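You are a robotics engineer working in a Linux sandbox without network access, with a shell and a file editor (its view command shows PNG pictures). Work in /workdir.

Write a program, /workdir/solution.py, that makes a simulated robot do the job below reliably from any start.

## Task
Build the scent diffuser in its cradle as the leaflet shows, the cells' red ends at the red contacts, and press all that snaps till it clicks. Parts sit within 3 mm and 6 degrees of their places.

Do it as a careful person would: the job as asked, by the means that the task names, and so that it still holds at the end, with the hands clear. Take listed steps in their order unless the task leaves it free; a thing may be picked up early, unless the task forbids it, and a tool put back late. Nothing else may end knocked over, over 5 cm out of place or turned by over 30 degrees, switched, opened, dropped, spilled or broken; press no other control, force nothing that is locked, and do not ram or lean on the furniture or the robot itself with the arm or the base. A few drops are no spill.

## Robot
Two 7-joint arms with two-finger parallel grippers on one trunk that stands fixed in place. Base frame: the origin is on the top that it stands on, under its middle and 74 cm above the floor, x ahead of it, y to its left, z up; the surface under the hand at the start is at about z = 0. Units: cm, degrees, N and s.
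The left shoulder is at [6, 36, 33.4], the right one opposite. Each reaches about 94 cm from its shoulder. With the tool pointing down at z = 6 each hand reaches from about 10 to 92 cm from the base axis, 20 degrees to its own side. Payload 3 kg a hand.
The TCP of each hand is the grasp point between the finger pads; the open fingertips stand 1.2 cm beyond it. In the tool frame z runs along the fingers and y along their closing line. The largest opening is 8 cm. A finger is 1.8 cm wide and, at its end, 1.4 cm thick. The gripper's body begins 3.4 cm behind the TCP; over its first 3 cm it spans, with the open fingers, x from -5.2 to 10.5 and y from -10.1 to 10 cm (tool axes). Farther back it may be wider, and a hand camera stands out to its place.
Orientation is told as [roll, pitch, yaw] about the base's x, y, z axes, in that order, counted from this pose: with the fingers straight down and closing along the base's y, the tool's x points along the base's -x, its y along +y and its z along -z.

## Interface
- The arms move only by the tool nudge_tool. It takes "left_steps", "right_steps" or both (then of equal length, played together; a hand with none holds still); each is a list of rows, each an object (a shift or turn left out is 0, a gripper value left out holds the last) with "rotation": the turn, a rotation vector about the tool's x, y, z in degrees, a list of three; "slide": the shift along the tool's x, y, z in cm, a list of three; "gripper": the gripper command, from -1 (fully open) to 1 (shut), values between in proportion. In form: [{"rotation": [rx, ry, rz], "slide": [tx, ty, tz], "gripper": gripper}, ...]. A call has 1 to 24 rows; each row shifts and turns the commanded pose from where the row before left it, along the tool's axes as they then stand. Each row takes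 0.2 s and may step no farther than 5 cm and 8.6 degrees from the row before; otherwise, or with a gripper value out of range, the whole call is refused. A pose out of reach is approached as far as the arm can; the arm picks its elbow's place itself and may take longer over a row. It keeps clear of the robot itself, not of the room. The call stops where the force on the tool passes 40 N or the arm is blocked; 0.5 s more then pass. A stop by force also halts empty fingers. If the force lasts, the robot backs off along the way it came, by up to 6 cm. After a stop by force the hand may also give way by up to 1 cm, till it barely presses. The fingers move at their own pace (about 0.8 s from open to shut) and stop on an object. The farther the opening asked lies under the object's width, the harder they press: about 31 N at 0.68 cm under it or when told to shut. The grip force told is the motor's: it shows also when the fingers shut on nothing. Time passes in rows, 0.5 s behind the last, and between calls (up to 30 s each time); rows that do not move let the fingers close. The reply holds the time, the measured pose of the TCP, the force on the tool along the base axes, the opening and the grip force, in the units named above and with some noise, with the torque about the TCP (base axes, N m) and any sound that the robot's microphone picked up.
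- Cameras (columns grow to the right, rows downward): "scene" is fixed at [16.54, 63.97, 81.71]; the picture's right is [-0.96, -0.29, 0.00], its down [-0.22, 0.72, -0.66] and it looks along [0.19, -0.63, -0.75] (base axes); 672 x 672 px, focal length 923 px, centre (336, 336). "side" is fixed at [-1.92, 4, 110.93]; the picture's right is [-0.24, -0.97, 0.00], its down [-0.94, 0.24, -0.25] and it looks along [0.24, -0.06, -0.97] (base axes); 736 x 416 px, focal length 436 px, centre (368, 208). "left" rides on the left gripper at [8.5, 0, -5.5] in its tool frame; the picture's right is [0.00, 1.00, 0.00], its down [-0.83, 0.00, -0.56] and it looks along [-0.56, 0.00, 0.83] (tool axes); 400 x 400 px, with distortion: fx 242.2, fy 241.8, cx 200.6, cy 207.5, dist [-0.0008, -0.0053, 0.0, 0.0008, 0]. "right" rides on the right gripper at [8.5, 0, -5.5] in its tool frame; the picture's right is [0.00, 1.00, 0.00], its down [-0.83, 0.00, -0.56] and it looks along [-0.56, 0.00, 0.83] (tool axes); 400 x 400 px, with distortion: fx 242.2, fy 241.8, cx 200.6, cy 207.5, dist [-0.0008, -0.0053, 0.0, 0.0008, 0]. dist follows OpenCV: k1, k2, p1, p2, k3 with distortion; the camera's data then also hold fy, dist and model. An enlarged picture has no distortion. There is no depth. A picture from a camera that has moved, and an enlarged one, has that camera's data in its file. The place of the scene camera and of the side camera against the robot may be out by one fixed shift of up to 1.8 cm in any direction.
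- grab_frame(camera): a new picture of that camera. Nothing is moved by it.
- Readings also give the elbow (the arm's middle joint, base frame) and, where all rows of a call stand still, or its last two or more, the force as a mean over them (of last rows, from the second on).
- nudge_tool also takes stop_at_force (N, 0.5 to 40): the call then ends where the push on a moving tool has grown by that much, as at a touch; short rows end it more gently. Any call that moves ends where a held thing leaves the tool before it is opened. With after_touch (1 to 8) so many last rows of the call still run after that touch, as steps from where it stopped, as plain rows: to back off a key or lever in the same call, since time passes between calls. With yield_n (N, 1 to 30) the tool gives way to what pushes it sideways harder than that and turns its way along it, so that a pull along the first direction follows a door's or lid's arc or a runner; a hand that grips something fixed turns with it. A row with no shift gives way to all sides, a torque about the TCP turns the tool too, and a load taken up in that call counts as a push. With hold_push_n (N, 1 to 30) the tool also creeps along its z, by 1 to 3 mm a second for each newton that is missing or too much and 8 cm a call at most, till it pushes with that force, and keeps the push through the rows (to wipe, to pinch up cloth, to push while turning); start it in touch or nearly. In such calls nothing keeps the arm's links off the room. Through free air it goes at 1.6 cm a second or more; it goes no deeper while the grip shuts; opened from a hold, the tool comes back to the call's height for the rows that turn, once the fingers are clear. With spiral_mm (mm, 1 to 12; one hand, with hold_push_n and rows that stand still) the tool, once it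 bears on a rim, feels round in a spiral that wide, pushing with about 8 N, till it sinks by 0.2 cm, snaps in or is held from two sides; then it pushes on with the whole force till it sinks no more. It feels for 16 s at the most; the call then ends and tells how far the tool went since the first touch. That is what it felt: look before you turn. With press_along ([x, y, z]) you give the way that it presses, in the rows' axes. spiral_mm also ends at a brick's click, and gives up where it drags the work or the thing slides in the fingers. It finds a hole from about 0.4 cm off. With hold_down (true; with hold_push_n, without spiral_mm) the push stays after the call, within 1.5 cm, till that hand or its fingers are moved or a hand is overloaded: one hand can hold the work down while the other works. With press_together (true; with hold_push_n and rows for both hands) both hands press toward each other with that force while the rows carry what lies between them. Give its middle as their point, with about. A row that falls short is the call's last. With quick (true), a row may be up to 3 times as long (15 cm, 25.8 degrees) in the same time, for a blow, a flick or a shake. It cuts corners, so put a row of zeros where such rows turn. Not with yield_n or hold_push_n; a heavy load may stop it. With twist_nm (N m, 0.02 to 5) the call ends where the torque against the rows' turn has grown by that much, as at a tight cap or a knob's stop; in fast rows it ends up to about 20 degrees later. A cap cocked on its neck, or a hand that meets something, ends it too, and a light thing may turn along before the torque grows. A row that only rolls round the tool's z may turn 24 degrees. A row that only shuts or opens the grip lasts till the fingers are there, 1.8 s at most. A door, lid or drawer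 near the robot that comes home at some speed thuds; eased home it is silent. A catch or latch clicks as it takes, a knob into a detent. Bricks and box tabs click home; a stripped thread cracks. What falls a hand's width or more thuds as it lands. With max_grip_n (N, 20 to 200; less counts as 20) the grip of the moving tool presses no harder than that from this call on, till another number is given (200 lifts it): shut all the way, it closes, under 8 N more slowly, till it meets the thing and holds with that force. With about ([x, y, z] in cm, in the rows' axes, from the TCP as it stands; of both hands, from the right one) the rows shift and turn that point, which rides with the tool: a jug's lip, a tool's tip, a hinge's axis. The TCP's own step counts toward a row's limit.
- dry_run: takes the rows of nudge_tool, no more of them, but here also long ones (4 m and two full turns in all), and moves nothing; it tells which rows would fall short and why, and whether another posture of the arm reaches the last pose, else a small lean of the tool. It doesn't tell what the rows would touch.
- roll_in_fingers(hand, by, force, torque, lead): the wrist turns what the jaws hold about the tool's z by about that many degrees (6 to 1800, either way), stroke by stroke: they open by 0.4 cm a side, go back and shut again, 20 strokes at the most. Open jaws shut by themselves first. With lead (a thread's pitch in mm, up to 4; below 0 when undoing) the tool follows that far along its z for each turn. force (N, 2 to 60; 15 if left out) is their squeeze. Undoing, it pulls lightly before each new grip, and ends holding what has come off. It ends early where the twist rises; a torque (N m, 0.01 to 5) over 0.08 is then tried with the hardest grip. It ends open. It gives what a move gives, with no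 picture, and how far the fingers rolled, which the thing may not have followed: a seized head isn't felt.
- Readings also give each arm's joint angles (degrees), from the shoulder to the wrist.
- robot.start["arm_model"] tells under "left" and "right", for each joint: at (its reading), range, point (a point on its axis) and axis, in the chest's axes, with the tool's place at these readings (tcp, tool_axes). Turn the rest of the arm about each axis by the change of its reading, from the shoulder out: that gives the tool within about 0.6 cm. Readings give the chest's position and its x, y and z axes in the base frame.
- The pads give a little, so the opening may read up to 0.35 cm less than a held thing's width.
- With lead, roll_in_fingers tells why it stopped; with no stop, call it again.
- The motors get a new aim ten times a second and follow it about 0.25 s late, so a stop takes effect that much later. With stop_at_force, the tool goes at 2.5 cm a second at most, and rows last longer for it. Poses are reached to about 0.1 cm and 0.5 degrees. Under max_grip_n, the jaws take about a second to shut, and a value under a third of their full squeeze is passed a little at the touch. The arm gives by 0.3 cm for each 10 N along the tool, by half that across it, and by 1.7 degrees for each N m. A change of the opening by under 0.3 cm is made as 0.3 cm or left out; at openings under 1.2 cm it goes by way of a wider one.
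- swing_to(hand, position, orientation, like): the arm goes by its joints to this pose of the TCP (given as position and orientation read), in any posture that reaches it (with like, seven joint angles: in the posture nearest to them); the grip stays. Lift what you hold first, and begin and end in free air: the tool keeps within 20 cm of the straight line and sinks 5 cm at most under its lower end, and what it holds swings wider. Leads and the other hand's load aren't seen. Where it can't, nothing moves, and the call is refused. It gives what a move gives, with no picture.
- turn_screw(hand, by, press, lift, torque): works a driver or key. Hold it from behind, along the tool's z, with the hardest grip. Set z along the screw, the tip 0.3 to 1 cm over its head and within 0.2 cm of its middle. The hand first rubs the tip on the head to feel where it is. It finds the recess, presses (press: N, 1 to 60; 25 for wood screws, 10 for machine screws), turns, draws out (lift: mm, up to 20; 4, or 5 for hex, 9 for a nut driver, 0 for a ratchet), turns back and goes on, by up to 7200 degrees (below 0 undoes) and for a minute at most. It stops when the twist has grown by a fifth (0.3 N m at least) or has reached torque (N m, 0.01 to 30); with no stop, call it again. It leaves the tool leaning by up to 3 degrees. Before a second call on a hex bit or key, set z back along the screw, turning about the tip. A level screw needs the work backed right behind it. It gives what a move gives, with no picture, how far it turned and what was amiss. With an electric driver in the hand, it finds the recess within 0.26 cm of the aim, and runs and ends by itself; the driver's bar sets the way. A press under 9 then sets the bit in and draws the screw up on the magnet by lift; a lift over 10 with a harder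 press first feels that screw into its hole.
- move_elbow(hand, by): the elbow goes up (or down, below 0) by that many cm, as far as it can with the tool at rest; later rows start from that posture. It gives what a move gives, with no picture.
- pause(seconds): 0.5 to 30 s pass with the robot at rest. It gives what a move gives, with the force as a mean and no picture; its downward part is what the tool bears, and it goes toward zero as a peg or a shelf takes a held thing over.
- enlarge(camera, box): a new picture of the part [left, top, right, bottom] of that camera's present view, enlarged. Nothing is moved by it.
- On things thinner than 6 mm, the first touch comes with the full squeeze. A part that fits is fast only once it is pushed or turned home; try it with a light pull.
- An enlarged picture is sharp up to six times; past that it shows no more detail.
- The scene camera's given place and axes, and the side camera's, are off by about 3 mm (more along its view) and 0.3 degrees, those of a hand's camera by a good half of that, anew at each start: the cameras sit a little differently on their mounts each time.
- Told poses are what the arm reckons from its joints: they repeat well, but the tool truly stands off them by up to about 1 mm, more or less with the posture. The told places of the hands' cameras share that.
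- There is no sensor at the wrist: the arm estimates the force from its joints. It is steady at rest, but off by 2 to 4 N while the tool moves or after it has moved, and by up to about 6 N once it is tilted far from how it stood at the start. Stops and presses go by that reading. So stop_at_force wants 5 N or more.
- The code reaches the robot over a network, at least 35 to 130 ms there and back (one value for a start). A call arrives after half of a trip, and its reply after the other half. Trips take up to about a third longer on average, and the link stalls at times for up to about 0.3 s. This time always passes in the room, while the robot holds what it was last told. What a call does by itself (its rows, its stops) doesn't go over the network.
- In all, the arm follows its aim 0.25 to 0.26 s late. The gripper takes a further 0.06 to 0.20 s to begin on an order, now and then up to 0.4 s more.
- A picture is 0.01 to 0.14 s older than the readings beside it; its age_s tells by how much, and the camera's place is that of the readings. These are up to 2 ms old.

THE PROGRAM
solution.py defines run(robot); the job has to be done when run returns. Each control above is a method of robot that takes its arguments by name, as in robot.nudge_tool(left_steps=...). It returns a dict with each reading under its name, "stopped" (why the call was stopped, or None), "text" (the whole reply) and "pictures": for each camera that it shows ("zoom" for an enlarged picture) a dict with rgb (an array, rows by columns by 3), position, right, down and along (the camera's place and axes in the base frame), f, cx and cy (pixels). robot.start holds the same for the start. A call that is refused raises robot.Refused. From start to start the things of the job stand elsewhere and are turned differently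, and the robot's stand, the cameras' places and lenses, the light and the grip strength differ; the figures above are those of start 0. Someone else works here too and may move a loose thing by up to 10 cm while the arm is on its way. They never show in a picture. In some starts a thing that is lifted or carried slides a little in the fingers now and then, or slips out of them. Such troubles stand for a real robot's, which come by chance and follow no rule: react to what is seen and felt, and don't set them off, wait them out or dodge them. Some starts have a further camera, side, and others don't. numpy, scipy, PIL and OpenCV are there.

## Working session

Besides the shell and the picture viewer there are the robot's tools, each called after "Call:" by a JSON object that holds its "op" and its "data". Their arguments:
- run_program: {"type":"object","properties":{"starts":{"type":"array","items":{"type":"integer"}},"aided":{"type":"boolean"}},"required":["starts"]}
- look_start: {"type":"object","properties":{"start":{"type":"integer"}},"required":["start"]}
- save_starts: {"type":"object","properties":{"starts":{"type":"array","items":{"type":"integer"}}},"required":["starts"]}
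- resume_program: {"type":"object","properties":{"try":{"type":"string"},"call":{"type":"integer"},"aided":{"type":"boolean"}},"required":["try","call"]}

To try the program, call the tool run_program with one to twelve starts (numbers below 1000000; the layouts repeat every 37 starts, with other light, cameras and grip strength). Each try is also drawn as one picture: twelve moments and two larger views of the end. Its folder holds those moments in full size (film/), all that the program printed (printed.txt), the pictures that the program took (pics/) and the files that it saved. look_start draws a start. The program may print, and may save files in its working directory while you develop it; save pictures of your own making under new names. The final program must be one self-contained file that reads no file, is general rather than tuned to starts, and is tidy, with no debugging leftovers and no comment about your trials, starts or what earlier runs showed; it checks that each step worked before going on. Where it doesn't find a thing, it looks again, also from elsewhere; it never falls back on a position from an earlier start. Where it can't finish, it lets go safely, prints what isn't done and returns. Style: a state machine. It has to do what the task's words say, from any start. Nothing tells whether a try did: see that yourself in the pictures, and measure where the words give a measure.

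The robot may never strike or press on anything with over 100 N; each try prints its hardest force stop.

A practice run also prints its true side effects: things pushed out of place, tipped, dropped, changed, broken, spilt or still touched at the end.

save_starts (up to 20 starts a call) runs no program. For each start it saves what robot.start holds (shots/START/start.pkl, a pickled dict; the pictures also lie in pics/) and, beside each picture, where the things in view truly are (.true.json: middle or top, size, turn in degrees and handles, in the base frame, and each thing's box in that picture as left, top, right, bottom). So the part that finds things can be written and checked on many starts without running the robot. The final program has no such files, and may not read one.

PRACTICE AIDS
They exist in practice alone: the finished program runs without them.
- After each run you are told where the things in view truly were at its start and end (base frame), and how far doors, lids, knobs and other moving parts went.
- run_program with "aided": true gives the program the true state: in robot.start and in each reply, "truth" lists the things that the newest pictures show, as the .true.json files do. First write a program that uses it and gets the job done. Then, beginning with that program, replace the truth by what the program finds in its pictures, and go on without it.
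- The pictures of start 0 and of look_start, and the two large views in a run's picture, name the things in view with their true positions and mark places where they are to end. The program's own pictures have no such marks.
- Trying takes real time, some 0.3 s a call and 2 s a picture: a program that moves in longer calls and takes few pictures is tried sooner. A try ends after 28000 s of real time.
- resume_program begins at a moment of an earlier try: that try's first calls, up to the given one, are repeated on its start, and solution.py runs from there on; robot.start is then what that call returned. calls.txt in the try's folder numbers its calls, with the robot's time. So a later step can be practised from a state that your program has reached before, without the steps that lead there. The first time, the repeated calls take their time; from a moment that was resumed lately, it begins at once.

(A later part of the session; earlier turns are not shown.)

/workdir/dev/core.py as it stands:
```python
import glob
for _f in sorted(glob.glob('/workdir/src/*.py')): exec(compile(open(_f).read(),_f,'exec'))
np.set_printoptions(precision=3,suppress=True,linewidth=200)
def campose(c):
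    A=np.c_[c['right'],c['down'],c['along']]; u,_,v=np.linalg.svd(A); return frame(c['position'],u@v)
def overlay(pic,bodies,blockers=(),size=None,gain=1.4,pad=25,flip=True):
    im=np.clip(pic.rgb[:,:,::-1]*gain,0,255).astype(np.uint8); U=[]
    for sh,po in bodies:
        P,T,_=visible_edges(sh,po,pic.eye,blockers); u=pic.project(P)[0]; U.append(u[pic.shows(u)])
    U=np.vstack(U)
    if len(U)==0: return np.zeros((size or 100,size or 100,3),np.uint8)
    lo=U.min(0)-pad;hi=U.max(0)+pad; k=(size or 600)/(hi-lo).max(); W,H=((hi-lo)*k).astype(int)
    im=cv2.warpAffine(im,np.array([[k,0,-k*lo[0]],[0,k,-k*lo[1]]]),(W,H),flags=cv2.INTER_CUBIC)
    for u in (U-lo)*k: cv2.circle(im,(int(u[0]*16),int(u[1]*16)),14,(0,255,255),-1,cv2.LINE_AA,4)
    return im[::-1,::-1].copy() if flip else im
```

Call:
{"op": "run_program", "data": {"starts": [79,102,61,62,63,64,67,68], "aided": true}}

```text
start 79: the program ran to its end; ended at 757 s after 999 calls; force stops 0; side effects: none; picture: runs/031_start79/film.png
truly, at the start (base frame, cm): diffuser chassis middle [29.9, -11.2, 1.6], turned -90.0 degrees; small fan middle [39.1, 4.3, 0.5], turned 174.0 degrees; circuit board middle [39.9, -10.7, 1.4], turned -95.0 degrees; filter pad middle [28.7, -55.0, 0.5], turned 47.0 degrees; scented tube bundle middle [39.7, -69.8, 3.4], turned 110.0 degrees; fan retainer middle [57.3, -7.9, 0.5], turned -89.0 degrees; fan retainer middle [37.2, -25.4, 0.5], turned 41.0 degrees; battery cell middle [44.0, -18.3, 0.7], turned 65.0 degrees; battery cell middle [43.9, -36.2, 0.7], turned -100.0 degrees; diffuser cover middle [22.9, -68.6, 1.7], turned -166.0 degrees; battery hatch middle [12.4, -19.8, 0.8], turned 135.0 degrees; speed knob middle [36.6, -16.8, 0.8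], turned -24.0 degrees; green key cap middle [37.0, -43.2, 0.6], turned 32.0 degrees; red key cap middle [44.6, -41.4, 0.6], turned -82.0 degrees; turret cup middle [15.8, -53.8, 1.7], turned 76.0 degrees; clear sleeve middle [42.7, -58.0, 2.8], turned -90.0 degrees
truly, at the end (base frame, cm): diffuser chassis middle [29.6, -35.9, 2.2], turned -90.0 degrees; small fan middle [29.6, -41.4, 2.6], turned 90.0 degrees; circuit board middle [29.6, -35.9, 4.0], turned -90.0 degrees; filter pad middle [28.7, -55.0, 0.5], turned 47.0 degrees; scented tube bundle middle [39.7, -69.8, 3.4], turned 110.0 degrees; fan retainer middle [31.2, -43.0, 3.6], turned 136.0 degrees; fan retainer middle [28.0, -39.8, 3.6], turned 11.0 degrees; battery cell middle [28.5, -30.3, 2.9], turned -90.0 degrees; battery cell middle [30.7, -30.3, 3.0], turned -91.0 degrees; diffuser cover middle [28.1, -6.9, 1.7], turned -140.0 degrees; battery hatch middle [12.4, -19.8, 0.8], turned 135.0 degrees; speed knob middle [36.6, -16.8, 0.8], turned -24.0 degrees; green key cap middle [37.0, -43.2, 0.6], turned 32.0 degrees; red key cap middle [44.6, -41.4, 0.6], turned -82.0 degrees; turret cup middle [15.8, -53.8, 1.7], turned 76.0 degrees; clear sleeve middle [42.7, -58.0, 2.8], turned -90.0 degrees
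Not done: cover, battery hatch, red key cap, green key cap, speed knob, filter pad, turret cup, tube bundle, clear sleeve, vent cap

start 102: the program ran to its end; ended at 1093 s after 1013 calls; force stops 0; side effects: none; picture: runs/031_start102/film.png
truly, at the start (base frame, cm): diffuser chassis middle [33.1, 49.1, 1.6], turned 36.0 degrees; small fan middle [16.8, 2.4, 0.5], turned 179.0 degrees; circuit board middle [39.6, 33.5, 1.4], turned -103.0 degrees; filter pad middle [13.2, -25.2, 0.5], turned -117.0 degrees; scented tube bundle middle [27.5, -25.1, 3.4], turned 118.0 degrees; fan retainer middle [60.2, 35.0, 0.5], turned 139.0 degrees; fan retainer middle [38.8, 17.5, 0.5], turned 81.0 degrees; battery cell middle [40.2, 11.8, 0.7], turned -169.0 degrees; battery cell middle [35.6, 26.9, 0.7], turned 147.0 degrees; diffuser cover middle [17.2, -10.0, 1.7], turned 147.0 degrees; battery hatch middle [19.4, 32.8, 0.8], turned -39.0 degrees; speed knob middle [36.8, -7.7, 0.8], turned 176.0 degrees; green key cap middle [34.4, 18.7, 0.6], turned 168.0 degrees; red key cap middle [33.2, 13.9, 0.6], turned 121.0 degrees; turret cup middle [32.7, -1.7, 1.7], turned -94.0 degrees; clear sleeve middle [49.5, -26.6, 2.8], turned -155.0 degrees
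truly, at the end (base frame, cm): diffuser chassis middle [24.5, 9.0, 2.2], turned -90.0 degrees; small fan middle [24.5, 3.5, 2.6], turned -90.0 degrees; circuit board middle [24.5, 9.0, 4.0], turned -90.0 degrees; filter pad middle [13.2, -25.2, 0.5], turned -117.0 degrees; scented tube bundle middle [27.5, -25.1, 3.4], turned 118.0 degrees; fan retainer middle [22.9, 5.1, 3.6], turned 42.0 degrees; battery cell middle [25.6, 14.6, 2.9], turned -90.0 degrees; battery cell middle [23.4, 14.6, 2.9], turned -90.0 degrees; diffuser cover middle [24.5, 9.0, 3.2], turned -90.0 degrees; battery hatch middle [24.5, 14.6, 4.8], turned -89.0 degrees; speed knob middle [25.3, 9.0, 5.3], turned -94.0 degrees; turret cup middle [32.7, -1.7, 1.7], turned -94.0 degrees; clear sleeve middle [49.5, -26.6, 2.8], turned -155.0 degrees; vent cap middle [36.5, -13.9, 1.0], turned -112.0 degrees; parts tray middle [32.0, 71.5, 1.2], turned -90.0 degrees
Not done: filter pad, turret cup, tube bundle, clear sleeve, vent cap

start 61: the program ran to its end; ended at 1437 s after 1409 calls; force stops 0; side effects: none; picture: runs/031_start61/film.png
truly, at the start (base frame, cm): diffuser chassis middle [11.3, 23.0, 1.6], turned -171.0 degrees; small fan middle [30.3, 31.3, 0.5], turned -167.0 degrees; circuit board middle [24.4, 46.0, 1.4], turned -169.0 degrees; filter pad middle [56.8, -23.9, 0.5], turned 93.0 degrees; scented tube bundle middle [40.6, -22.7, 3.4], turned 97.0 degrees; fan retainer middle [20.7, -1.5, 0.5], turned 103.0 degrees; fan retainer middle [23.0, 12.0, 0.5], turned 95.0 degrees; battery cell middle [39.9, 18.7, 0.7], turned 149.0 degrees; battery cell middle [40.5, 9.5, 0.7], turned -77.0 degrees; diffuser cover middle [14.5, -10.2, 1.7], turned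 159.0 degrees; battery hatch middle [40.4, 39.0, 0.8], turned 103.0 degrees; speed knob middle [41.6, 24.4, 0.8], turned -129.0 degrees; green key cap middle [53.7, -5.6, 0.6], turned 21.0 degrees; red key cap middle [30.6, 18.9, 0.6], turned -17.0 degrees; turret cup middle [28.8, -39.8, 1.7], turned -166.0 degrees; clear sleeve middle [43.6, -4.1, 2.8], turned -41.0 degrees
truly, at the end (base frame, cm): diffuser chassis middle [29.5, 4.0, 2.2], turned -90.0 degrees; small fan middle [29.6, -1.5, 2.6], turned -90.0 degrees; circuit board middle [29.6, 4.0, 4.0], turned -90.0 degrees; filter pad middle [29.6, -1.6, 4.9], turned -178.0 degrees; scented tube bundle middle [29.6, -1.5, 8.9], turned 126.0 degrees; battery cell middle [28.4, 9.6, 2.9], turned -90.0 degrees; battery cell middle [30.6, 9.6, 2.9], turned -90.0 degrees; diffuser cover middle [29.5, 4.0, 3.2], turned -90.0 degrees; battery hatch middle [29.5, 9.6, 4.8], turned 90.0 degrees; speed knob middle [30.4, 4.0, 5.3], turned 21.0 degrees; green key cap middle [28.3, 5.1, 5.1], turned 111.0 degrees; red key cap middle [28.3, 2.9, 5.1], turned -62.0 degrees; turret cup middle [29.5, -1.5, 6.1], turned -90.0 degrees; clear sleeve middle [29.5, -1.5, 9.7], turned -110.0 degrees; vent cap middle [29.5, -1.5, 13.5], turned -162.0 degrees
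The diffuser is built.

start 62: the program ran to its end; ended at 1412 s after 1546 calls; force stops 0; side effects: none; picture: runs/031_start62/film.png
truly, at the start (base frame, cm): diffuser chassis middle [16.6, 16.7, 1.6], turned 25.0 degrees; small fan middle [23.4, 36.9, 0.5], turned -133.0 degrees; circuit board middle [41.6, 45.4, 1.4], turned 85.0 degrees; filter pad middle [44.8, -19.3, 0.5], turned -175.0 degrees; scented tube bundle middle [34.6, -17.7, 3.4], turned 111.0 degrees; fan retainer middle [44.8, 11.3, 0.5], turned -42.0 degrees; fan retainer middle [18.1, 26.4, 0.5], turned 79.0 degrees; battery cell middle [42.5, 4.1, 0.7], turned 58.0 degrees; battery cell middle [40.8, 16.2, 0.7], turned 31.0 degrees; diffuser cover middle [22.4, -22.2, 1.7], turned -84.0 degrees; battery hatch middle [36.2, 33.8, 0.8], turned -107.0 degrees; speed knob middle [32.3, 23.1, 0.8], turned -75.0 degrees; green key cap middle [37.0, -3.4, 0.6], turned -110.0 degrees; red key cap middle [23.5, 3.8, 0.6], turned -7.0 degrees; turret cup middle [41.2, -35.4, 1.7], turned -17.0 degrees; clear sleeve middle [44.9, -11.6, 2.8], turned -115.0 degrees
truly, at the end (base frame, cm): diffuser chassis middle [29.5, 4.0, 2.2], turned -90.0 degrees; small fan middle [29.5, -1.6, 2.6], turned 90.0 degrees; circuit board middle [29.6, 3.9, 4.0], turned -90.0 degrees; filter pad middle [29.5, -1.6, 4.9], turned -158.0 degrees; scented tube bundle middle [29.6, -1.6, 8.9], turned -163.0 degrees; fan retainer middle [31.1, -3.1, 3.6], turned -86.0 degrees; battery cell middle [28.4, 9.6, 2.9], turned -90.0 degrees; battery cell middle [30.7, 9.6, 2.9], turned -89.0 degrees; diffuser cover middle [29.5, 4.0, 3.2], turned -90.0 degrees; battery hatch middle [29.6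, 9.5, 4.8], turned -91.0 degrees; speed knob middle [30.4, 3.9, 5.3], turned -121.0 degrees; green key cap middle [28.3, 5.0, 5.1], turned 9.0 degrees; red key cap middle [28.3, 2.8, 5.1], turned -113.0 degrees; turret cup middle [29.5, -1.5, 6.1], turned -18.0 degrees; clear sleeve middle [29.5, -1.6, 9.7], turned 67.0 degrees; vent cap middle [29.5, -1.6, 13.5], turned 53.0 degrees
The diffuser is built.

start 63: the program ran to its end; ended at 2135 s after 2207 calls; force stops 0; side effects: none; picture: runs/031_start63/film.png
truly, at the start (base frame, cm): diffuser chassis middle [17.7, -18.0, 1.6], turned -33.0 degrees; small fan middle [49.8, -48.3, 0.5], turned -134.0 degrees; circuit board middle [46.0, -7.4, 1.4], turned -144.0 degrees; filter pad middle [31.4, -54.1, 0.5], turned 22.0 degrees; scented tube bundle middle [50.2, -63.6, 3.4], turned 84.0 degrees; fan retainer middle [36.4, -16.7, 0.5], turned -152.0 degrees; fan retainer middle [42.8, -35.3, 0.5], turned -72.0 degrees; battery cell middle [33.9, -10.7, 0.7], turned 111.0 degrees; battery cell middle [55.8, -7.6, 0.7], turned 88.0 degrees; diffuser cover middle [16.8, -57.5, 1.7], turned -57.0 degrees; battery hatch middle [25.9, -4.8, 0.8], turned 126.0 degrees; speed knob middle [20.1, -28.8, 0.8], turned -53.0 degrees; green key cap middle [47.1, -68.5, 0.6], turned 132.0 degrees; red key cap middle [51.5, -54.5, 0.6], turned -130.0 degrees; turret cup middle [42.6, -75.9, 1.7], turned -20.0 degrees; clear sleeve middle [40.4, -29.6, 2.8], turned -83.0 degrees
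truly, at the end (base frame, cm): diffuser chassis middle [29.6, -36.0, 2.2], turned -90.0 degrees; small fan middle [29.6, -41.5, 2.6], turned 90.0 degrees; circuit board middle [29.6, -36.1, 4.0], turned -90.0 degrees; filter pad middle [29.5, -41.5, 4.9], turned 42.0 degrees; scented tube bundle middle [29.5, -41.6, 8.9], turned 55.0 degrees; fan retainer middle [31.2, -43.1, 3.6], turned 118.0 degrees; fan retainer middle [28.0, -39.9, 3.6], turned -43.0 degrees; battery cell middle [30.7, -30.4, 2.9], turned -90.0 degrees; battery cell middle [28.5, -30.4, 2.9], turned -91.0 degrees; diffuser cover middle [29.6, -36.0, 3.2], turned -90.0 degrees; battery hatch middle [29.5, -30.4, 4.8], turned 90.0 degrees; speed knob middle [30.4, -36.1, 5.3], turned 7.0 degrees; green key cap middle [28.3, -35.0, 5.1], turned -107.0 degrees; red key cap middle [28.3, -37.2, 5.1], turned -55.0 degrees; turret cup middle [29.6, -41.5, 6.1], turned 126.0 degrees; clear sleeve middle [29.6, -41.5, 9.7], turned -156.0 degrees
The diffuser is built.

start 64: the program ran to its end; ended at 631 s after 923 calls; force stops 0; side effects: none; picture: runs/031_start64/film.png
truly, at the start (base frame, cm): diffuser chassis middle [41.6, 40.5, 1.6], turned -155.0 degrees; small fan middle [13.4, 0.5, 0.5], turned -152.0 degrees; circuit board middle [34.1, 13.2, 1.4], turned -13.0 degrees; filter pad middle [34.1, 1.3, 0.5], turned -65.0 degrees; scented tube bundle middle [37.1, -25.9, 3.4], turned 123.0 degrees; fan retainer middle [32.6, -5.0, 0.5], turned 113.0 degrees; fan retainer middle [32.5, 22.4, 0.5], turned -45.0 degrees; battery cell middle [27.5, 16.8, 0.7], turned -133.0 degrees; battery cell middle [56.1, 24.0, 0.7], turned 97.0 degrees; diffuser cover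 middle [21.9, -27.7, 1.7], turned 163.0 degrees; battery hatch middle [35.3, 28.4, 0.8], turned 113.0 degrees; speed knob middle [15.7, 9.9, 0.8], turned 40.0 degrees; green key cap middle [31.2, 6.8, 0.6], turned 5.0 degrees; red key cap middle [40.8, -19.1, 0.6], turned 170.0 degrees; turret cup middle [42.3, -33.7, 1.7], turned -93.0 degrees; clear sleeve middle [42.2, 0.7, 2.8], turned 75.0 degrees
truly, at the end (base frame, cm): diffuser chassis middle [24.5, -1.0, 2.2], turned -90.0 degrees; circuit board middle [24.5, -1.0, 4.0], turned -89.0 degrees; filter pad middle [34.1, 1.3, 0.5], turned -65.0 degrees; scented tube bundle middle [37.1, -25.9, 3.4], turned 123.0 degrees; fan retainer middle [26.1, -8.1, 3.6], turned 53.0 degrees; battery cell middle [25.6, 4.6, 2.9], turned -90.0 degrees; battery cell middle [23.4, 4.6, 2.9], turned -90.0 degrees; diffuser cover middle [51.3, 34.5, 1.7], turned -80.0 degrees; battery hatch middle [35.3, 28.4, 0.8], turned 113.0 degrees; green key cap middle [31.2, 6.8, 0.6], turned 5.0 degrees; turret cup middle [42.3, -33.7, 1.7], turned -93.0 degrees; clear sleeve middle [42.2, 0.7, 2.8], turned 75.0 degrees; vent cap middle [33.9, -42.3, 1.0], turned -26.0 degrees
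Not done: cover, battery hatch, red key cap, green key cap, speed knob, filter pad, turret cup, tube bundle, clear sleeve, vent cap

start 67: the program ran to its end; ended at 1609 s after 1703 calls; force stops 0; side effects: none; picture: runs/031_start67/film.png
truly, at the start (base frame, cm): diffuser chassis middle [24.5, 34.1, 1.6], turned 29.0 degrees; small fan middle [38.4, 28.2, 0.5], turned -46.0 degrees; circuit board middle [35.4, 4.1, 1.4], turned -73.0 degrees; filter pad middle [22.0, -17.5, 0.5], turned -158.0 degrees; scented tube bundle middle [48.5, -29.9, 3.4], turned 109.0 degrees; fan retainer middle [34.4, -2.6, 0.5], turned -175.0 degrees; fan retainer middle [20.6, 16.7, 0.5], turned -143.0 degrees; battery cell middle [32.7, 16.1, 0.7], turned 5.0 degrees; battery cell middle [41.7, 22.5, 0.7], turned -167.0 degrees; diffuser cover middle [8.7, -20.2, 1.7], turned -178.0 degrees; battery hatch middle [52.5, 31.9, 0.8], turned -65.0 degrees; speed knob middle [33.9, -9.4, 0.8], turned -8.0 degrees; green key cap middle [15.0, -4.3, 0.6], turned -145.0 degrees; red key cap middle [8.2, 16.2, 0.6], turned -130.0 degrees; turret cup middle [29.0, -30.6, 1.7], turned -14.0 degrees; clear sleeve middle [44.0, -15.3, 2.8], turned 46.0 degrees
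truly, at the end (base frame, cm): diffuser chassis middle [24.5, -1.0, 2.2], turned -90.0 degrees; small fan middle [24.5, -6.5, 2.6], turned -90.0 degrees; circuit board middle [24.6, -1.0, 4.0], turned -90.0 degrees; filter pad middle [24.5, -6.5, 4.9], turned -67.0 degrees; scented tube bundle middle [24.6, -6.4, 8.9], turned -162.0 degrees; fan retainer middle [22.9, -4.9, 3.6], turned -8.0 degrees; battery cell middle [25.6, 4.6, 2.9], turned -90.0 degrees; battery cell middle [23.4, 4.6, 2.9], turned -89.0 degrees; diffuser cover middle [24.5, -1.0, 3.2], turned -90.0 degrees; battery hatch middle [24.5, 4.6, 4.8], turned -90.0 degrees; speed knob middle [25.4, -1.0, 5.3], turned 157.0 degrees; green key cap middle [23.3, 0.1, 5.1], turned 156.0 degrees; red key cap middle [23.3, -2.1, 5.1], turned 51.0 degrees; turret cup middle [24.5, -6.5, 6.1], turned -162.0 degrees; clear sleeve middle [24.5, -6.5, 9.7], turned -85.0 degrees; vent cap middle [24.5, -6.5, 13.5], turned 54.0 degrees
The diffuser is built.

start 68: the program ran to its end; ended at 2104 s after 2062 calls; force stops 0; side effects: none; picture: runs/031_start68/film.png
truly, at the start (base frame, cm): diffuser chassis middle [27.7, 34.0, 1.6], turned -74.0 degrees; small fan middle [21.9, 13.8, 0.5], turned 125.0 degrees; circuit board middle [39.5, 47.9, 1.4], turned -51.0 degrees; filter pad middle [38.4, 15.9, 0.5], turned 110.0 degrees; scented tube bundle middle [28.7, -28.3, 3.4], turned 55.0 degrees; fan retainer middle [36.7, 20.8, 0.5], turned -20.0 degrees; fan retainer middle [43.9, 30.2, 0.5], turned 44.0 degrees; battery cell middle [38.2, 27.3, 0.7], turned -48.0 degrees; battery cell middle [45.7, 40.2, 0.7], turned -93.0 degrees; diffuser cover middle [11.0, -15.9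, 1.7], turned -57.0 degrees; battery hatch middle [58.4, 37.5, 0.8], turned -113.0 degrees; speed knob middle [45.6, 34.1, 0.8], turned -95.0 degrees; green key cap middle [41.9, 2.3, 0.6], turned -162.0 degrees; red key cap middle [43.7, 10.3, 0.6], turned -34.0 degrees; turret cup middle [50.0, -20.5, 1.7], turned 175.0 degrees; clear sleeve middle [40.6, -27.2, 2.8], turned -139.0 degrees
truly, at the end (base frame, cm): diffuser chassis middle [29.5, 9.0, 2.2], turned -90.0 degrees; small fan middle [29.5, 3.6, 2.6], turned 180.0 degrees; circuit board middle [29.5, 9.1, 4.0], turned -91.0 degrees; filter pad middle [38.6, 16.0, 0.5], turned 112.0 degrees; scented tube bundle middle [28.7, -28.3, 3.4], turned 55.0 degrees; fan retainer middle [31.1, 1.9, 3.6], turned 9.0 degrees; fan retainer middle [27.9, 5.1, 3.6], turned -17.0 degrees; battery cell middle [28.4, 14.6, 2.9], turned -90.0 degrees; battery cell middle [30.6, 14.6, 2.9], turned -90.0 degrees; diffuser cover middle [29.5, 9.0, 3.2], turned -90.0 degrees; battery hatch middle [29.5, 14.6, 4.8], turned 90.0 degrees; speed knob middle [30.3, 9.1, 5.3], turned -88.0 degrees; green key cap middle [28.2, 10.2, 5.1], turned 166.0 degrees; red key cap middle [28.2, 8.0, 5.1], turned -94.0 degrees; turret cup middle [50.0, -20.5, 1.7], turned 175.0 degrees; clear sleeve middle [40.6, -27.2, 2.8], turned -139.0 degrees
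Not done: filter pad, turret cup, tube bundle, clear sleeve, vent cap
```

```bash
cd /workdir && python dev/dig.py 031 | cut -c1-165 | grep -v TRIAL; grep -h TRIAL runs/031*/log.txt | awk '{print $2,$3,$NF}' | tr '\n' '|'
```

```text
##### /workdir/runs/031_start102
3reta ~ moved #235 grasp fan retainer [60.2 35. 0.5] y139.0 t0 -> [58.2 35.2 0.5] y140.0 t1
12pad !! approach: no way to the place call 767 t 790 [22.06,70.4,43.99] w7.96 | meet the robot's body; short by 3.9 cm and 0.0 degrees
12pad !! approach: no way to the place call 774 t 794 [22.05,70.41,44.01] w7.96 | meet the robot's body; short by 3.7 cm and 0.0 degrees
   ...
12pad !! plan: no way to take the part call 914 t 1006 [22.06,70.38,43.96] w7.96
12pad !! approach: no way to the place call 971 t 1059 [22.15,70.47,43.92] w7.96 | meet the robot's body; short by 4.1 cm and 0.0 degrees
12pad !! approach: no way to the place call 978 t 1064 [22.13,70.47,43.94] w7.96 | meet the robot's body; short by 3.7 cm and 0.0 degrees
   ...
12pad END todo 5 call 1013 t 1092 real 1344
##### /workdir/runs/031_start61
0chas !! approach: no way to the place call 58 t 70 [22.03,-70.5,44.07] w8.01 | meet the robot's body; short by 1.8 cm and 0.0 degrees
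0chas ~ moved #63 approach chassis [11.3 23. 1.6] y-171.0 t0 -> [11.8 17.7 1.6] y-170.0 t0
0chas ~ moved #64 approach chassis [11.8 17.7 1.6] y-170.0 t0 -> [11.8 16.8 1.6] y-170.0 t0
0chas ~ moved #66 approach chassis [11.8 16.8 1.6] y-170.0 t0 -> [12.1 13.3 1.6] y-169.0 t0
0chas !! approach: the chassis is not where it was call 67 t 83 [16.22,23.82,7.19] w8.01 | 003_chassis_approach_at s0 s0.14 n1507
4boar !! grasp: the fingers didn't get round the part call 345 t 376 [24.35,46.17,5.16] w3.9 | 031_board_approach_at s0.6 s0.67 n563
7cove !! carry: no way to the place call 619 t 678 [14.5,-10.16,4.31] w5.79 | 054_cover_carry_held s0.75 s0.75 n477
7cove !! set_down: no way to the place call 624 t 682 [14.51,-10.16,4.31] w5.79
15slee TRUE clear sleeve [ 5.53 -0.02 9.1 ] y-20 t0 clicked
16cap END todo 0 call 1409 t 1437 real 1582
##### /workdir/runs/031_start62
1fan ~ slid #152 t153.9 (held 14.6s) set_down [ 0.52 -0.03 0.89] -> [ 0.61 -0.01 1.21] [48.8 29.4 0.5] y110.0 t0 w5.99 tcp[48.57 29.32 1.83]
8hatc ~ moved #640 approach battery hatch [36.2 33.8 0.8] y-107.0 t0 -> [39.4 37.5 0.8] y-107.0 t0
8hatc ~ moved #641 approach battery hatch [39.4 37.5 0.8] y-107.0 t0 -> [40.4 38.6 0.8] y-107.0 t0
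8hatc !! approach: the battery hatch is not where it was call 644 t 592 [36.29,33.81,5.79] w7.99 | 063_hatch_approach_at s0.0 s0.09 n339
8hatc ~ moved #645 recover battery hatch [40.4 38.6 0.8] y-107.0 t0 -> [41.2 39.5 0.8] y-106.0 t0
15slee # 1313 row 4 (left hand): the arm was blocked (forearm on something outside) {'the left forearm leant on something, up to 24 N': ''} F[-2.3 -1.8 0.2] w5.54
15slee # 1314 {'the left forearm leant on something, up to 5 N': ''} F[-2.3 -1.8 0.6] w7.53
15slee ~ slid #1458 t1331.5 (held 33.1s) insert [ 0.13 -0.06 2.51] -> [ 0.17 -0. 1.7 ] [29.6 -1.6 9.8] y67.0 t0 w5.51 tcp[29.54 -1.77 11.5 ]
15slee TRUE clear sleeve [ 5.39 -0.03 9.1 ] y157 t0 clicked
16cap END todo 0 call 1546 t 1412 real 1646
##### /workdir/runs/031_start63
9cap !! carry: no way to the place call 711 t 679 [51.67,-54.44,3.64] w1.3 | meet the robot's body; short by 5.8 cm and 0.0 degrees; anot
9cap !! carry: no way to the place call 719 t 682 [51.63,-54.45,3.63] w1.3 | dry 12 row 6, 7, 8, 9, 10, 11, 12 (row 6: joint 5, 6 at its
   ...
11knob !! grasp: the fingers didn't get round the part call 883 t 866 [20.11,-28.8,5.66] w2.59 | 091_knob_approach_at s0.53 s0.53 n180
11knob !! grasp: the fingers didn't get round the part call 947 t 950 [20.09,-26.83,4.43] w6.6 | 092_knob_approach_at s0.52 s0.52 n180
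11knob ~ moved #1014 grasp speed knob [ 20.1 -28.8 0.8] y-53.0 t0 -> [ 21.2 -28.9 0.8] y-53.0 t0
12pad !! grasp: the fingers didn't get the part call 1110 t 1154 [31.52,-54.12,5.88] w7.99
12pad !! grasp: the fingers didn't get the part call 1180 t 1219 [31.36,-53.94,5.83] w7.99
   ...
15slee ~ slid #2135 t2079.8 (held 35.1s) insert [-1.05 0.08 2.48] -> [-0.83 0.01 2.65] [ 29.6 -41.5 9.7] y-156.0 t0 w6.24 tcp[ 29.79 -41.55 12.47]
15slee TRUE clear sleeve [ 5.47 -0.1 9.1 ] y-66 t0 clicked
16cap END todo 0 call 2207 t 2135 real 2003
##### /workdir/runs/031_start64
7cove !! align: the work doesn't show call 595 t 512 [31.93,-0.77,11.97] w5.79 | 060_cover_align_work s0.00 s0.00 n0
7cove !! align: the work doesn't show call 617 t 518 [32.12,-0.65,11.94] w5.79 | 063_cover_align_work s0.00 s0.00 n0
   ...
7cove END todo 10 call 923 t 631 real 861
##### /workdir/runs/031_start67
7cove ~ slid #544 t497.1 (held 3.0s) set_down [-0.02 -0.03 2.75] -> [-0.01 -0.03 3.15] [33. 24.4 1.7] y-160.0 t0 w0.0 tcp[32.97 24.41 4.85]
7cove !! set_down: the hand was stopped on its way call 544 t 497 [32.97,24.41,4.85] w0.0
9cap ~ slid #767 t726.5 (held 11.5s) align [-0.26 0.04 0.99] -> [-0.29 0.05 1.23] [23.2 -2.1 6.3] y50.0 t1 w1.24 tcp[23.25 -2.1 7.56]
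13cup ~ slid #968 t920.7 (held 9.1s) carry [0.03 0.07 0.02] -> [-0.06 -0.19 7.38] [33.9 -6.6 1.7] y122.0 t0 w0.0 tcp[34.04 -6.63 9.08]
13cup !! carry: the hand was stopped on its way call 968 t 921 [34.04,-6.63,9.08] w0.0
15slee !! set_down: the hand was stopped on its way call 1433 t 1366 [43.73,-2.52,6.34] w0.9
15slee TRUE clear sleeve [5.63 0. 9.1 ] y5 t0 clicked
16cap END todo 0 call 1703 t 1608 real 1736
##### /workdir/runs/031_start68
0chas ~ moved #57 approach chassis [27.7 34. 1.6] y-74.0 t0 -> [27.8 36.3 1.6] y-75.0 t0
0chas ~ moved #58 approach chassis [27.8 36.3 1.6] y-75.0 t0 -> [28. 39.4 1.6] y-75.0 t0
0chas ~ moved #59 approach chassis [28. 39.4 1.6] y-75.0 t0 -> [28. 40.3 1.6] y-75.0 t0
0chas !! approach: the chassis is not where it was call 61 t 80 [27.64,34.52,7.08] w7.99 | 003_chassis_approach_at s0 s0.06 n1292
0chas ~ slid #142 t185.6 (held 4.8s) carry [ 0.59 -0.07 -0.27] -> [ 4.32 -0.15 9.26] [28.1 40.8 1.6] y-75.0 t0 w3.37 tcp[27.85 41.29 11.8 ]
0chas !! carry: the hand was stopped on its way call 142 t 186 [27.85,41.29,11.8] w3.37
0chas !! check: the part is not on its seat call 256 t 338 [29.58,9.57,6.87] w7.96 | 006_chassis_check_check s0 s0.13 n1261
4boar !! carry: no way to the place call 550 t 634 [39.9,48.25,3.53] w1.33 | 035_board_carry_held s0.62 s0.62 n400
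4boar !! set_down: no way to the place call 555 t 636 [39.9,48.25,3.53] w1.33
4boar !! set_down: no way to the place call 560 t 638 [39.9,48.25,3.53] w1.33
   ...
9cap ~ slid #958 t992.8 (held 7.8s) align [0.02 0.03 0.75] -> [0.08 0.04 0.99] [28.1 8. 6.1] y-92.0 t0 w1.29 tcp[28.04 7.94 7.09]
11knob ~ slid #1046 t1071.0 (held 3.9s) carry [0.04 0.05 0.71] -> [0.57 3.91 6.67] [42. 22.9 0.8] y-72.0 t0 w0.0 tcp[40.04 19.4 7.43]
11knob !! carry: the hand was stopped on its way call 1046 t 1071 [40.04,19.4,7.43] w0.0
12pad !! grasp: the fingers didn't get the part call 1168 t 1192 [38.34,15.97,5.64] w7.99
12pad !! grasp: the fingers didn't get the part call 1247 t 1276 [38.5,16.04,5.68] w7.99
   ...
12pad !! plan: this step has taken too many tries call 2062 t 2104 None
12pad END todo 5 call 2062 t 2104 real 1962
##### /workdir/runs/031_start79
7cove ~ moved #514 approach cover [ 22.9 -68.6 1.7] y-166.0 t0 -> [ 22.9 -74.3 1.7] y-168.0 t0
7cove !! approach: the cover is not where it was call 518 t 482 [27.98,-67.34,7.63] w7.97 | 054_cover_approach_at s0.1 s0.12 n414
7cove ~ moved #519 recover cover [ 22.9 -74.3 1.7] y-168.0 t0 -> [ 22.9 -77.8 1.7] y-166.0 t0
7cove !! carry: no way to the place call 653 t 611 [31.44,-3.77,4.39] w5.78 | meet the other arm; short by 1.1 cm and 0.0 degrees; another
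7cove !! align: the work doesn't show call 714 t 648 [36.97,-35.54,10.94] w5.78 | 065_cover_align_work s0.00 s0.00 n0
7cove !! align: the work doesn't show call 736 t 654 [37.02,-35.48,10.91] w5.78 | 068_cover_align_work s0.00 s0.00 n0
   ...
7cove END todo 10 call 999 t 757 real 1024
[0.13] [ t0|[0.01] [20.04 t180|[0.01, 0.1] t0|[-0.01] [-35.86 t180|[-0.01, 0.11] t0|[-0.03] [16.68 t180|[-0.03, 0.13] t0|[0.09] [41. t0|
```

```bash
cd /workdir && f(){ echo "--- $1 $2"; grep -n -E "(call|#) $2 " runs/031_start$1/log.txt | head -1 | cut -d: -f1 | xargs -I{} awk -v n={} -v a=$3 -v b=$4 'NR>=n-a&&NR<=n+b' runs/031_start$1/log.txt | sed -e 's/  */ /g' | cut -c1-175; }; f 64 595 8 3; f 68 1168 4 0; f 63 1110 3 0; f 62 1313 5 0; f 68 256 11 4
```

```text
--- 64 595
 TRUE cell [-5.72 -1.11 2.3 ] y-0 t4 clicked
== step 7 cover call 553 t 483 real 608
 plan cover left cost 1.1 at [ 22.05 -27.66 2.68] yaw -198 lean 27 final True call 553
 057_cover_approach_at s0.69 n619 p4 d[-0.28 -0.03 0.05 -0.02 -0.04 0.5 ]
 058_cover_carry_held s0.64 n305 p4 d[-0.01 -0.02 0. -0.09 -0.06 0.03]
 carry cost 2.3 seat [-2.0, 14.5, 61.5, 149.9, 74.9, 2.0, -108.6]
 059_cover_align_held s0.67 n304 p4 d[ 0.04 -0.01 -0.02 -0.03 -0.02 -0. ]
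 060_cover_align_work s0.00 n0 p9 d[0. 0. 0. 0. 0. 0.]
 !! align: the work doesn't show call 595 t 512 (array([31.93, -0.77, 11.97]), 5.79, [-2.0, 14.5, 61.5, 149.9, 74.9, 2.0, -108.6])
 061_cover_carry_held s0.67 n305 p4 d[-0.03 -0.01 0.01 -0.02 -0.09 0.02]
 carry cost 2.3 seat [-2.1, 14.6, 61.5, 149.8, 75.2, 1.8, -108.6]
 062_cover_align_held s0.68 n310 p4 d[ 0.02 -0.01 0.01 -0.07 0.09 0.07]
--- 68 1168
== step 12 filter pad call 1146 t 1173 real 1323
 plan pad right cost 0.1 at [38.51 15.92 1.7 ] yaw -195 lean 0 final True call 1146
 102_pad_approach_at s0.63 n250 p4 d[-0.13 0.09 -0.08 0.11 0.13 0. ]
 # 1164 row 1 (right hand): the held thing left the tool F[-0.2 1.7 0.3] w3.18
 !! grasp: the fingers didn't get the part call 1168 t 1192 (array([38.34, 15.97, 5.64]), 7.99, [39.8, 37.1, 18.2, 112.1, -18.9, 33.7, -94.9])
--- 63 1110
 plan pad right cost 0.4 at [ 31.67 -54.08 1.95] yaw -30 lean 22 final True call 1085
 103_pad_approach_at s0.71 n253 p1 d[-0.16 -0.05 -0.1 0.02 0.01 -0. ]
 # 1106 row 1 (right hand): the held thing left the tool F[ 0.7 0. -0.3] w3.24
 !! grasp: the fingers didn't get the part call 1110 t 1154 (array([ 31.52, -54.12, 5.88]), 7.99, [-48.1, 9.1, 12.3, 156.1, -6.2, 37.2, 0.0])
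--- 62 1313
 plan sleeve left cost 1.6 at [ 40.9 -17.91 2.76] yaw -120 lean 46 final False call 1271
 124_sleeve_approach_at s0.41 n492 p4 d[ 0.2 0.06 -0.1 -0.02 0.01 0.24] #0 of [0.41 0.41]
 125_sleeve_carry_held s0.48 n530 p4 d[ 0.04 -0.03 0. -0.14 -0.04 0. ]
 carry cost 6.6 stage [ 42. -16. 0.] [45.9, 63.0, 32.1, 72.5, -60.1, 94.3, -27.9]
 126_sleeve_set_down_held s0.47 n528 p4 d[-0.03 -0.03 -0.01 0.16 0.11 -0. ]
 # 1313 row 4 (left hand): the arm was blocked (forearm on something outside) {'the left forearm leant on something, up to 24 N': ''} F[-2.3 -1.8 0.2] w5.54
--- 68 256
 !! approach: the chassis is not where it was call 61 t 80 (array([27.64, 34.52, 7.08]), 7.99, [45.9, 52.3, 28.7, 94.2, -19.5, 21.7, -27.5])
 found 17/17 in 31s hatch(58,37)0.57 retainer(44,30)0.54 retainer(37,21)0.50 cap(44,10)0.49 cap(42,2)0.46 cap(37,-6)0.44 cell(38,27)0.39 knob(46,34)0.38 cell(46,40)0.37 fan(22
 plan chassis right cost 1.6 at [28. 41.19 1.6 ] yaw -255 lean 22 final True call 113
 004_chassis_approach_at s0.55 n1317 p4 d[-0.11 0.17 -0.01 0.03 -0.02 -0.07]
 005_chassis_carry_held s0.50 n655 p4 d[-0.07 -0. -0.02 -0.03 -0.04 0.02]
 # 142 row 3 (right hand): the held thing left the tool F[-1.4 1.6 0.5] w3.37
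 ~ slid #142 t185.6 (held 4.8s) carry [ 0.59 -0.07 -0.27] -> [ 4.32 -0.15 9.26] [28.1 40.8 1.6] y-75.0 t0 w3.37 tcp[27.85 41.29 11.8 ]
 !! carry: the hand was stopped on its way call 142 t 186 (array([27.85, 41.29, 11.8 ]), 3.37, [55.2, 56.2, 24.3, 75.1, -11.1, 34.0, -30.7])
 found 17/17 in 32s hatch(58,37)0.59 retainer(44,30)0.56 retainer(37,21)0.54 cap(44,10)0.50 cap(37,-6)0.46 cap(42,2)0.46 cell(38,27)0.41 knob(46,34)0.39 fan(22,14)0.39 cell(46
 found 17/17 in 36s hatch(58,37)0.65 retainer(44,30)0.56 retainer(37,21)0.49 cap(44,10)0.46 cap(42,2)0.44 cap(37,-6)0.44 cell(46,40)0.41 bundle(29,-28)0.37 knob(46,34)0.37 fan
 006_chassis_check_check s0.13 n1261 p4 d[-0.02 -0.03 0.04 -1.5 -0.24 -0.46] #0 of [0.13 0.16]
 !! check: the part is not on its seat call 256 t 338 (array([29.58, 9.57, 6.87]), 7.96, [28.9, 26.7, 29.3, 144.5, -1.8, -6.2, -34.9])
 found 17/17 in 35s hatch(58,37)0.58 retainer(44,30)0.55 cap(44,10)0.52 retainer(37,21)0.51 cap(37,-6)0.45 cap(42,2)0.44 cell(38,27)0.40 knob(46,34)0.39 bundle(29,-28)0.38 cel
 plan chassis right cost 1.6 at [28.02 41.25 1.6 ] yaw -255 lean 22 final True call 306
 007_chassis_approach_at s0.55 n1320 p4 d[-0.09 0.15 0.03 0.05 -0.01 -0.08]
 008_chassis_carry_held s0.49 n686 p4 d[-0.04 0.03 0.04 0.15 0.09 -0.09]
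```

```bash
cd /workdir && cat dev/p_probe.py dev/t_probe.py; grep -c "left the tool" runs/030*/log.txt | tr '\n' ' '; grep -A3 "pad_approach" runs/030*/log.txt runs/031_start6[127]/log.txt | grep "left the" | cut -c1-120;  awk '/step 12/{f=1} f' runs/031_start102/log.txt | grep -A1 "  plan" | sed -e 's/(row [0-9]*: the arm would//' -e 's/; another.*//' -e 's/final.*//' -e 's/  */ /g' | grep -v '^--' | paste - - | cut -c9-140 | head -14
```

```text
def patch(b):
    def probe():
        b.prepare(); L,R=b.hands
        b.swing_high(L,b.parking(L)); L.unwind(b.parking(L)); R.unwind(b.parking(R))
        rng=np.random.default_rng(int(L.robot.start['left_position'][0]*100)); out=[]
        body=np.vstack([TRUNK,*(PEDESTAL+h.shoulder*(1,1,0) for h in b.hands)])
        for h in b.hands:
            hub=h.pose_at(46,-35*h.outward,36); b.swing_high(h,hub); h.lift_elbow(); n=0; t0=time.time()
            while n<700 and time.time()-t0<400:
                T=frame((rng.uniform(-2,34),rng.uniform(-48,58)*h.outward,rng.choice([1.6,2.4,5,6.5,13])),tool_axes(rng.uniform(0,360),rng.choice([-12,0,0,0,10,20,30,45])))
                st=max(h.strain(T),h.strain(raised(T,5)))
                if st>1.08 or gap_between(hand_boxes(5.),T,body)<-1 or lowest_corners(hand_boxes(5.),T)[PALM].min()<.7: continue
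                up=raised(T,7); a=h.round_shoulder(h.pose); c=h.round_shoulder(flat(x=max(0,30-up[0,3]))@up); c[0]=np.clip(c[0],40,60); c[2]=max(c[2],16); d=h.round_shoulder(up); e=d.copy(); e[2]=c[2]
                P=[h.pose,*h.arc(a,c),*h.arc(c,e),up,T]; rows=rows_along(h.pose,P,400,170)
                try: r=h.robot._r.dry_run(**{h.side+'_steps':rows})['text']
                except h.robot.Refused as x: continue
                out.append((h.side,h.shoulder,T,float(st),len(rows),r)); n+=1
            b.swing_high(h,b.parking(h)); h.unwind(b.parking(h))
            pickle.dump(out,open('probe.pkl','wb'))
    return probe
exec(open('/workdir/dev/core.py').read())
import pickle,re,collections
D=sum((pickle.load(open(f,'rb')) for f in glob.glob('/workdir/runs/028_*/probe.pkl')),[])
def why(r):
    if 'fall short' not in r: return 'ok'
    m=re.search(r'\(row (\d+): (.*?); short',r); return m[2][:45] if m else r[:80]
if __name__=='__main__':
    print(len(D),collections.Counter(why(d[5]) for d in D)); print({(d[0],tuple(d[1].round(1))) for d in D})
    print([d[5] for d in D if 'meet' in d[5]][3][:700])
    for lo,hi in [(0,.8),(.8,.9),(.9,.95),(.95,1),(1,1.04),(1.04,1.1)]:
        print(lo,hi,dict(collections.Counter(why(d[5])[-18:] for d in D if lo<=d[3]<hi)))
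runs/030_start39/log.txt:2 runs/030_start42/log.txt:2 runs/030_start43/log.txt:0 runs/030_start44/log.txt:1 runs/030_start49/log.txt:3 runs/030_start56/log.txt:1 runs/030_start57/log.txt:1 runs/030_start65/log.txt:0 runs/030_start39/log.txt-     # 947  row 1 (left hand): the held thing left the tool  F[ 1.  -0.3 -1.6] w2.81
runs/030_start39/log.txt-     # 1032  row 1 (left hand): the held thing left the tool  F[ 0.7 -0.6 -1.2] w2.81
runs/030_start42/log.txt-     # 947  row 1 (right hand): the held thing left the tool  F[-0.5 -0.4  1.2] w3.26
runs/030_start44/log.txt-     # 883  row 1 (left hand): the held thing left the tool  F[ 0.1 -0.4  0.3] w3.3
runs/030_start49/log.txt-     # 901  row 1 (right hand): the held thing left the tool  F[-1.4 -1.9  2. ] w2.83
runs/030_start56/log.txt-     # 738  row 1 (left hand): the held thing left the tool  F[-1.9 -0.7 -1.2] w3.35
runs/030_start57/log.txt-     # 1048  row 1 (right hand): the held thing left the tool  F[-1.3 -0.4  1.4] w3.34
d left cost 4.3 at [ 13.25 -25.23 1.98] yaw -135 lean 27 	 dry 15 row 14, 15 meet the robot's body; short by 4.0 cm and 0.0 degrees
d left cost 4.4 at [ 13.25 -25.23 1.98] yaw -120 lean 27 	 dry 13 row 12, 13 meet the robot's body; short by 3.6 cm and 0.0 degrees
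d left cost 4.8 at [ 13.25 -25.23 1.98] yaw -105 lean 27 	 dry 13 row 12, 13 meet the robot's body; short by 4.0 cm and 0.0 degrees
d left cost 5.2 at [ 12.75 -24.36 1.98] yaw -150 lean 27 	 dry 13 row 2 meet the robot's body; short by 1.2 cm and 0.0 degrees
d left cost 2.7 at [ 14.21 -24.97 1.98] yaw -255 lean 46 	 dry 12 row 11, 12 meet the other arm; short by 1.2 cm and 3.0 degrees
d right cost 3.9 at [ 14.21 -24.97 1.98] yaw -255 lean 46 	 dry 10 row 9, 10 meet the robot's body; short by 1.0 cm and 4.0 degrees
d right cost 6.2 at [ 14.25 -25.23 1.98] yaw -270 lean 46 	 dry 11 row 9, 10, 11 meet the robot's body; short by 1.6 cm and 5.0 degr
d right cost 10.4 at [ 12.38 -24.73 1.98] yaw 60 lean 46 	 dry 12 row 12 meet the robot's body; short by 3.1 cm and 0.0 degrees
d left cost 10.9 at [ 14.24 -25.09 2. ] yaw -262 lean 38 	 dry 12 row 11, 12 meet the robot's body; short by 1.9 cm and 4.0 degrees
d left cost 4.9 at [ 12.86 -24.31 1.99] yaw 23 lean 30 	 dry 12 row 11, 12 meet the robot's body; short by 1.0 cm and 0.0 degrees
d left cost 6.1 at [ 14.25 -25.23 1.99] yaw -270 lean 30 	 dry 12 row 11, 12 meet the robot's body; short by 1.6 cm and 3.0 degrees
d left cost 2.7 at [ 13.25 -25.23 2. ] yaw 15 lean 38 	 dry 12 row 11, 12 meet the robot's body; short by 0.5 cm and 0.0 degrees
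d right cost 2.1 at [ 13.25 -25.23 1.98] yaw 75 lean 46 	 dry 12 row 12 meet the robot's body; short by 3.1 cm and 0.0 degrees
d left cost 3.9 at [ 13.25 -24.23 2. ] yaw 0 lean 38 	 dry 12 row 11, 12 meet the robot's body; short by 1.1 cm and 1.0 degrees
```

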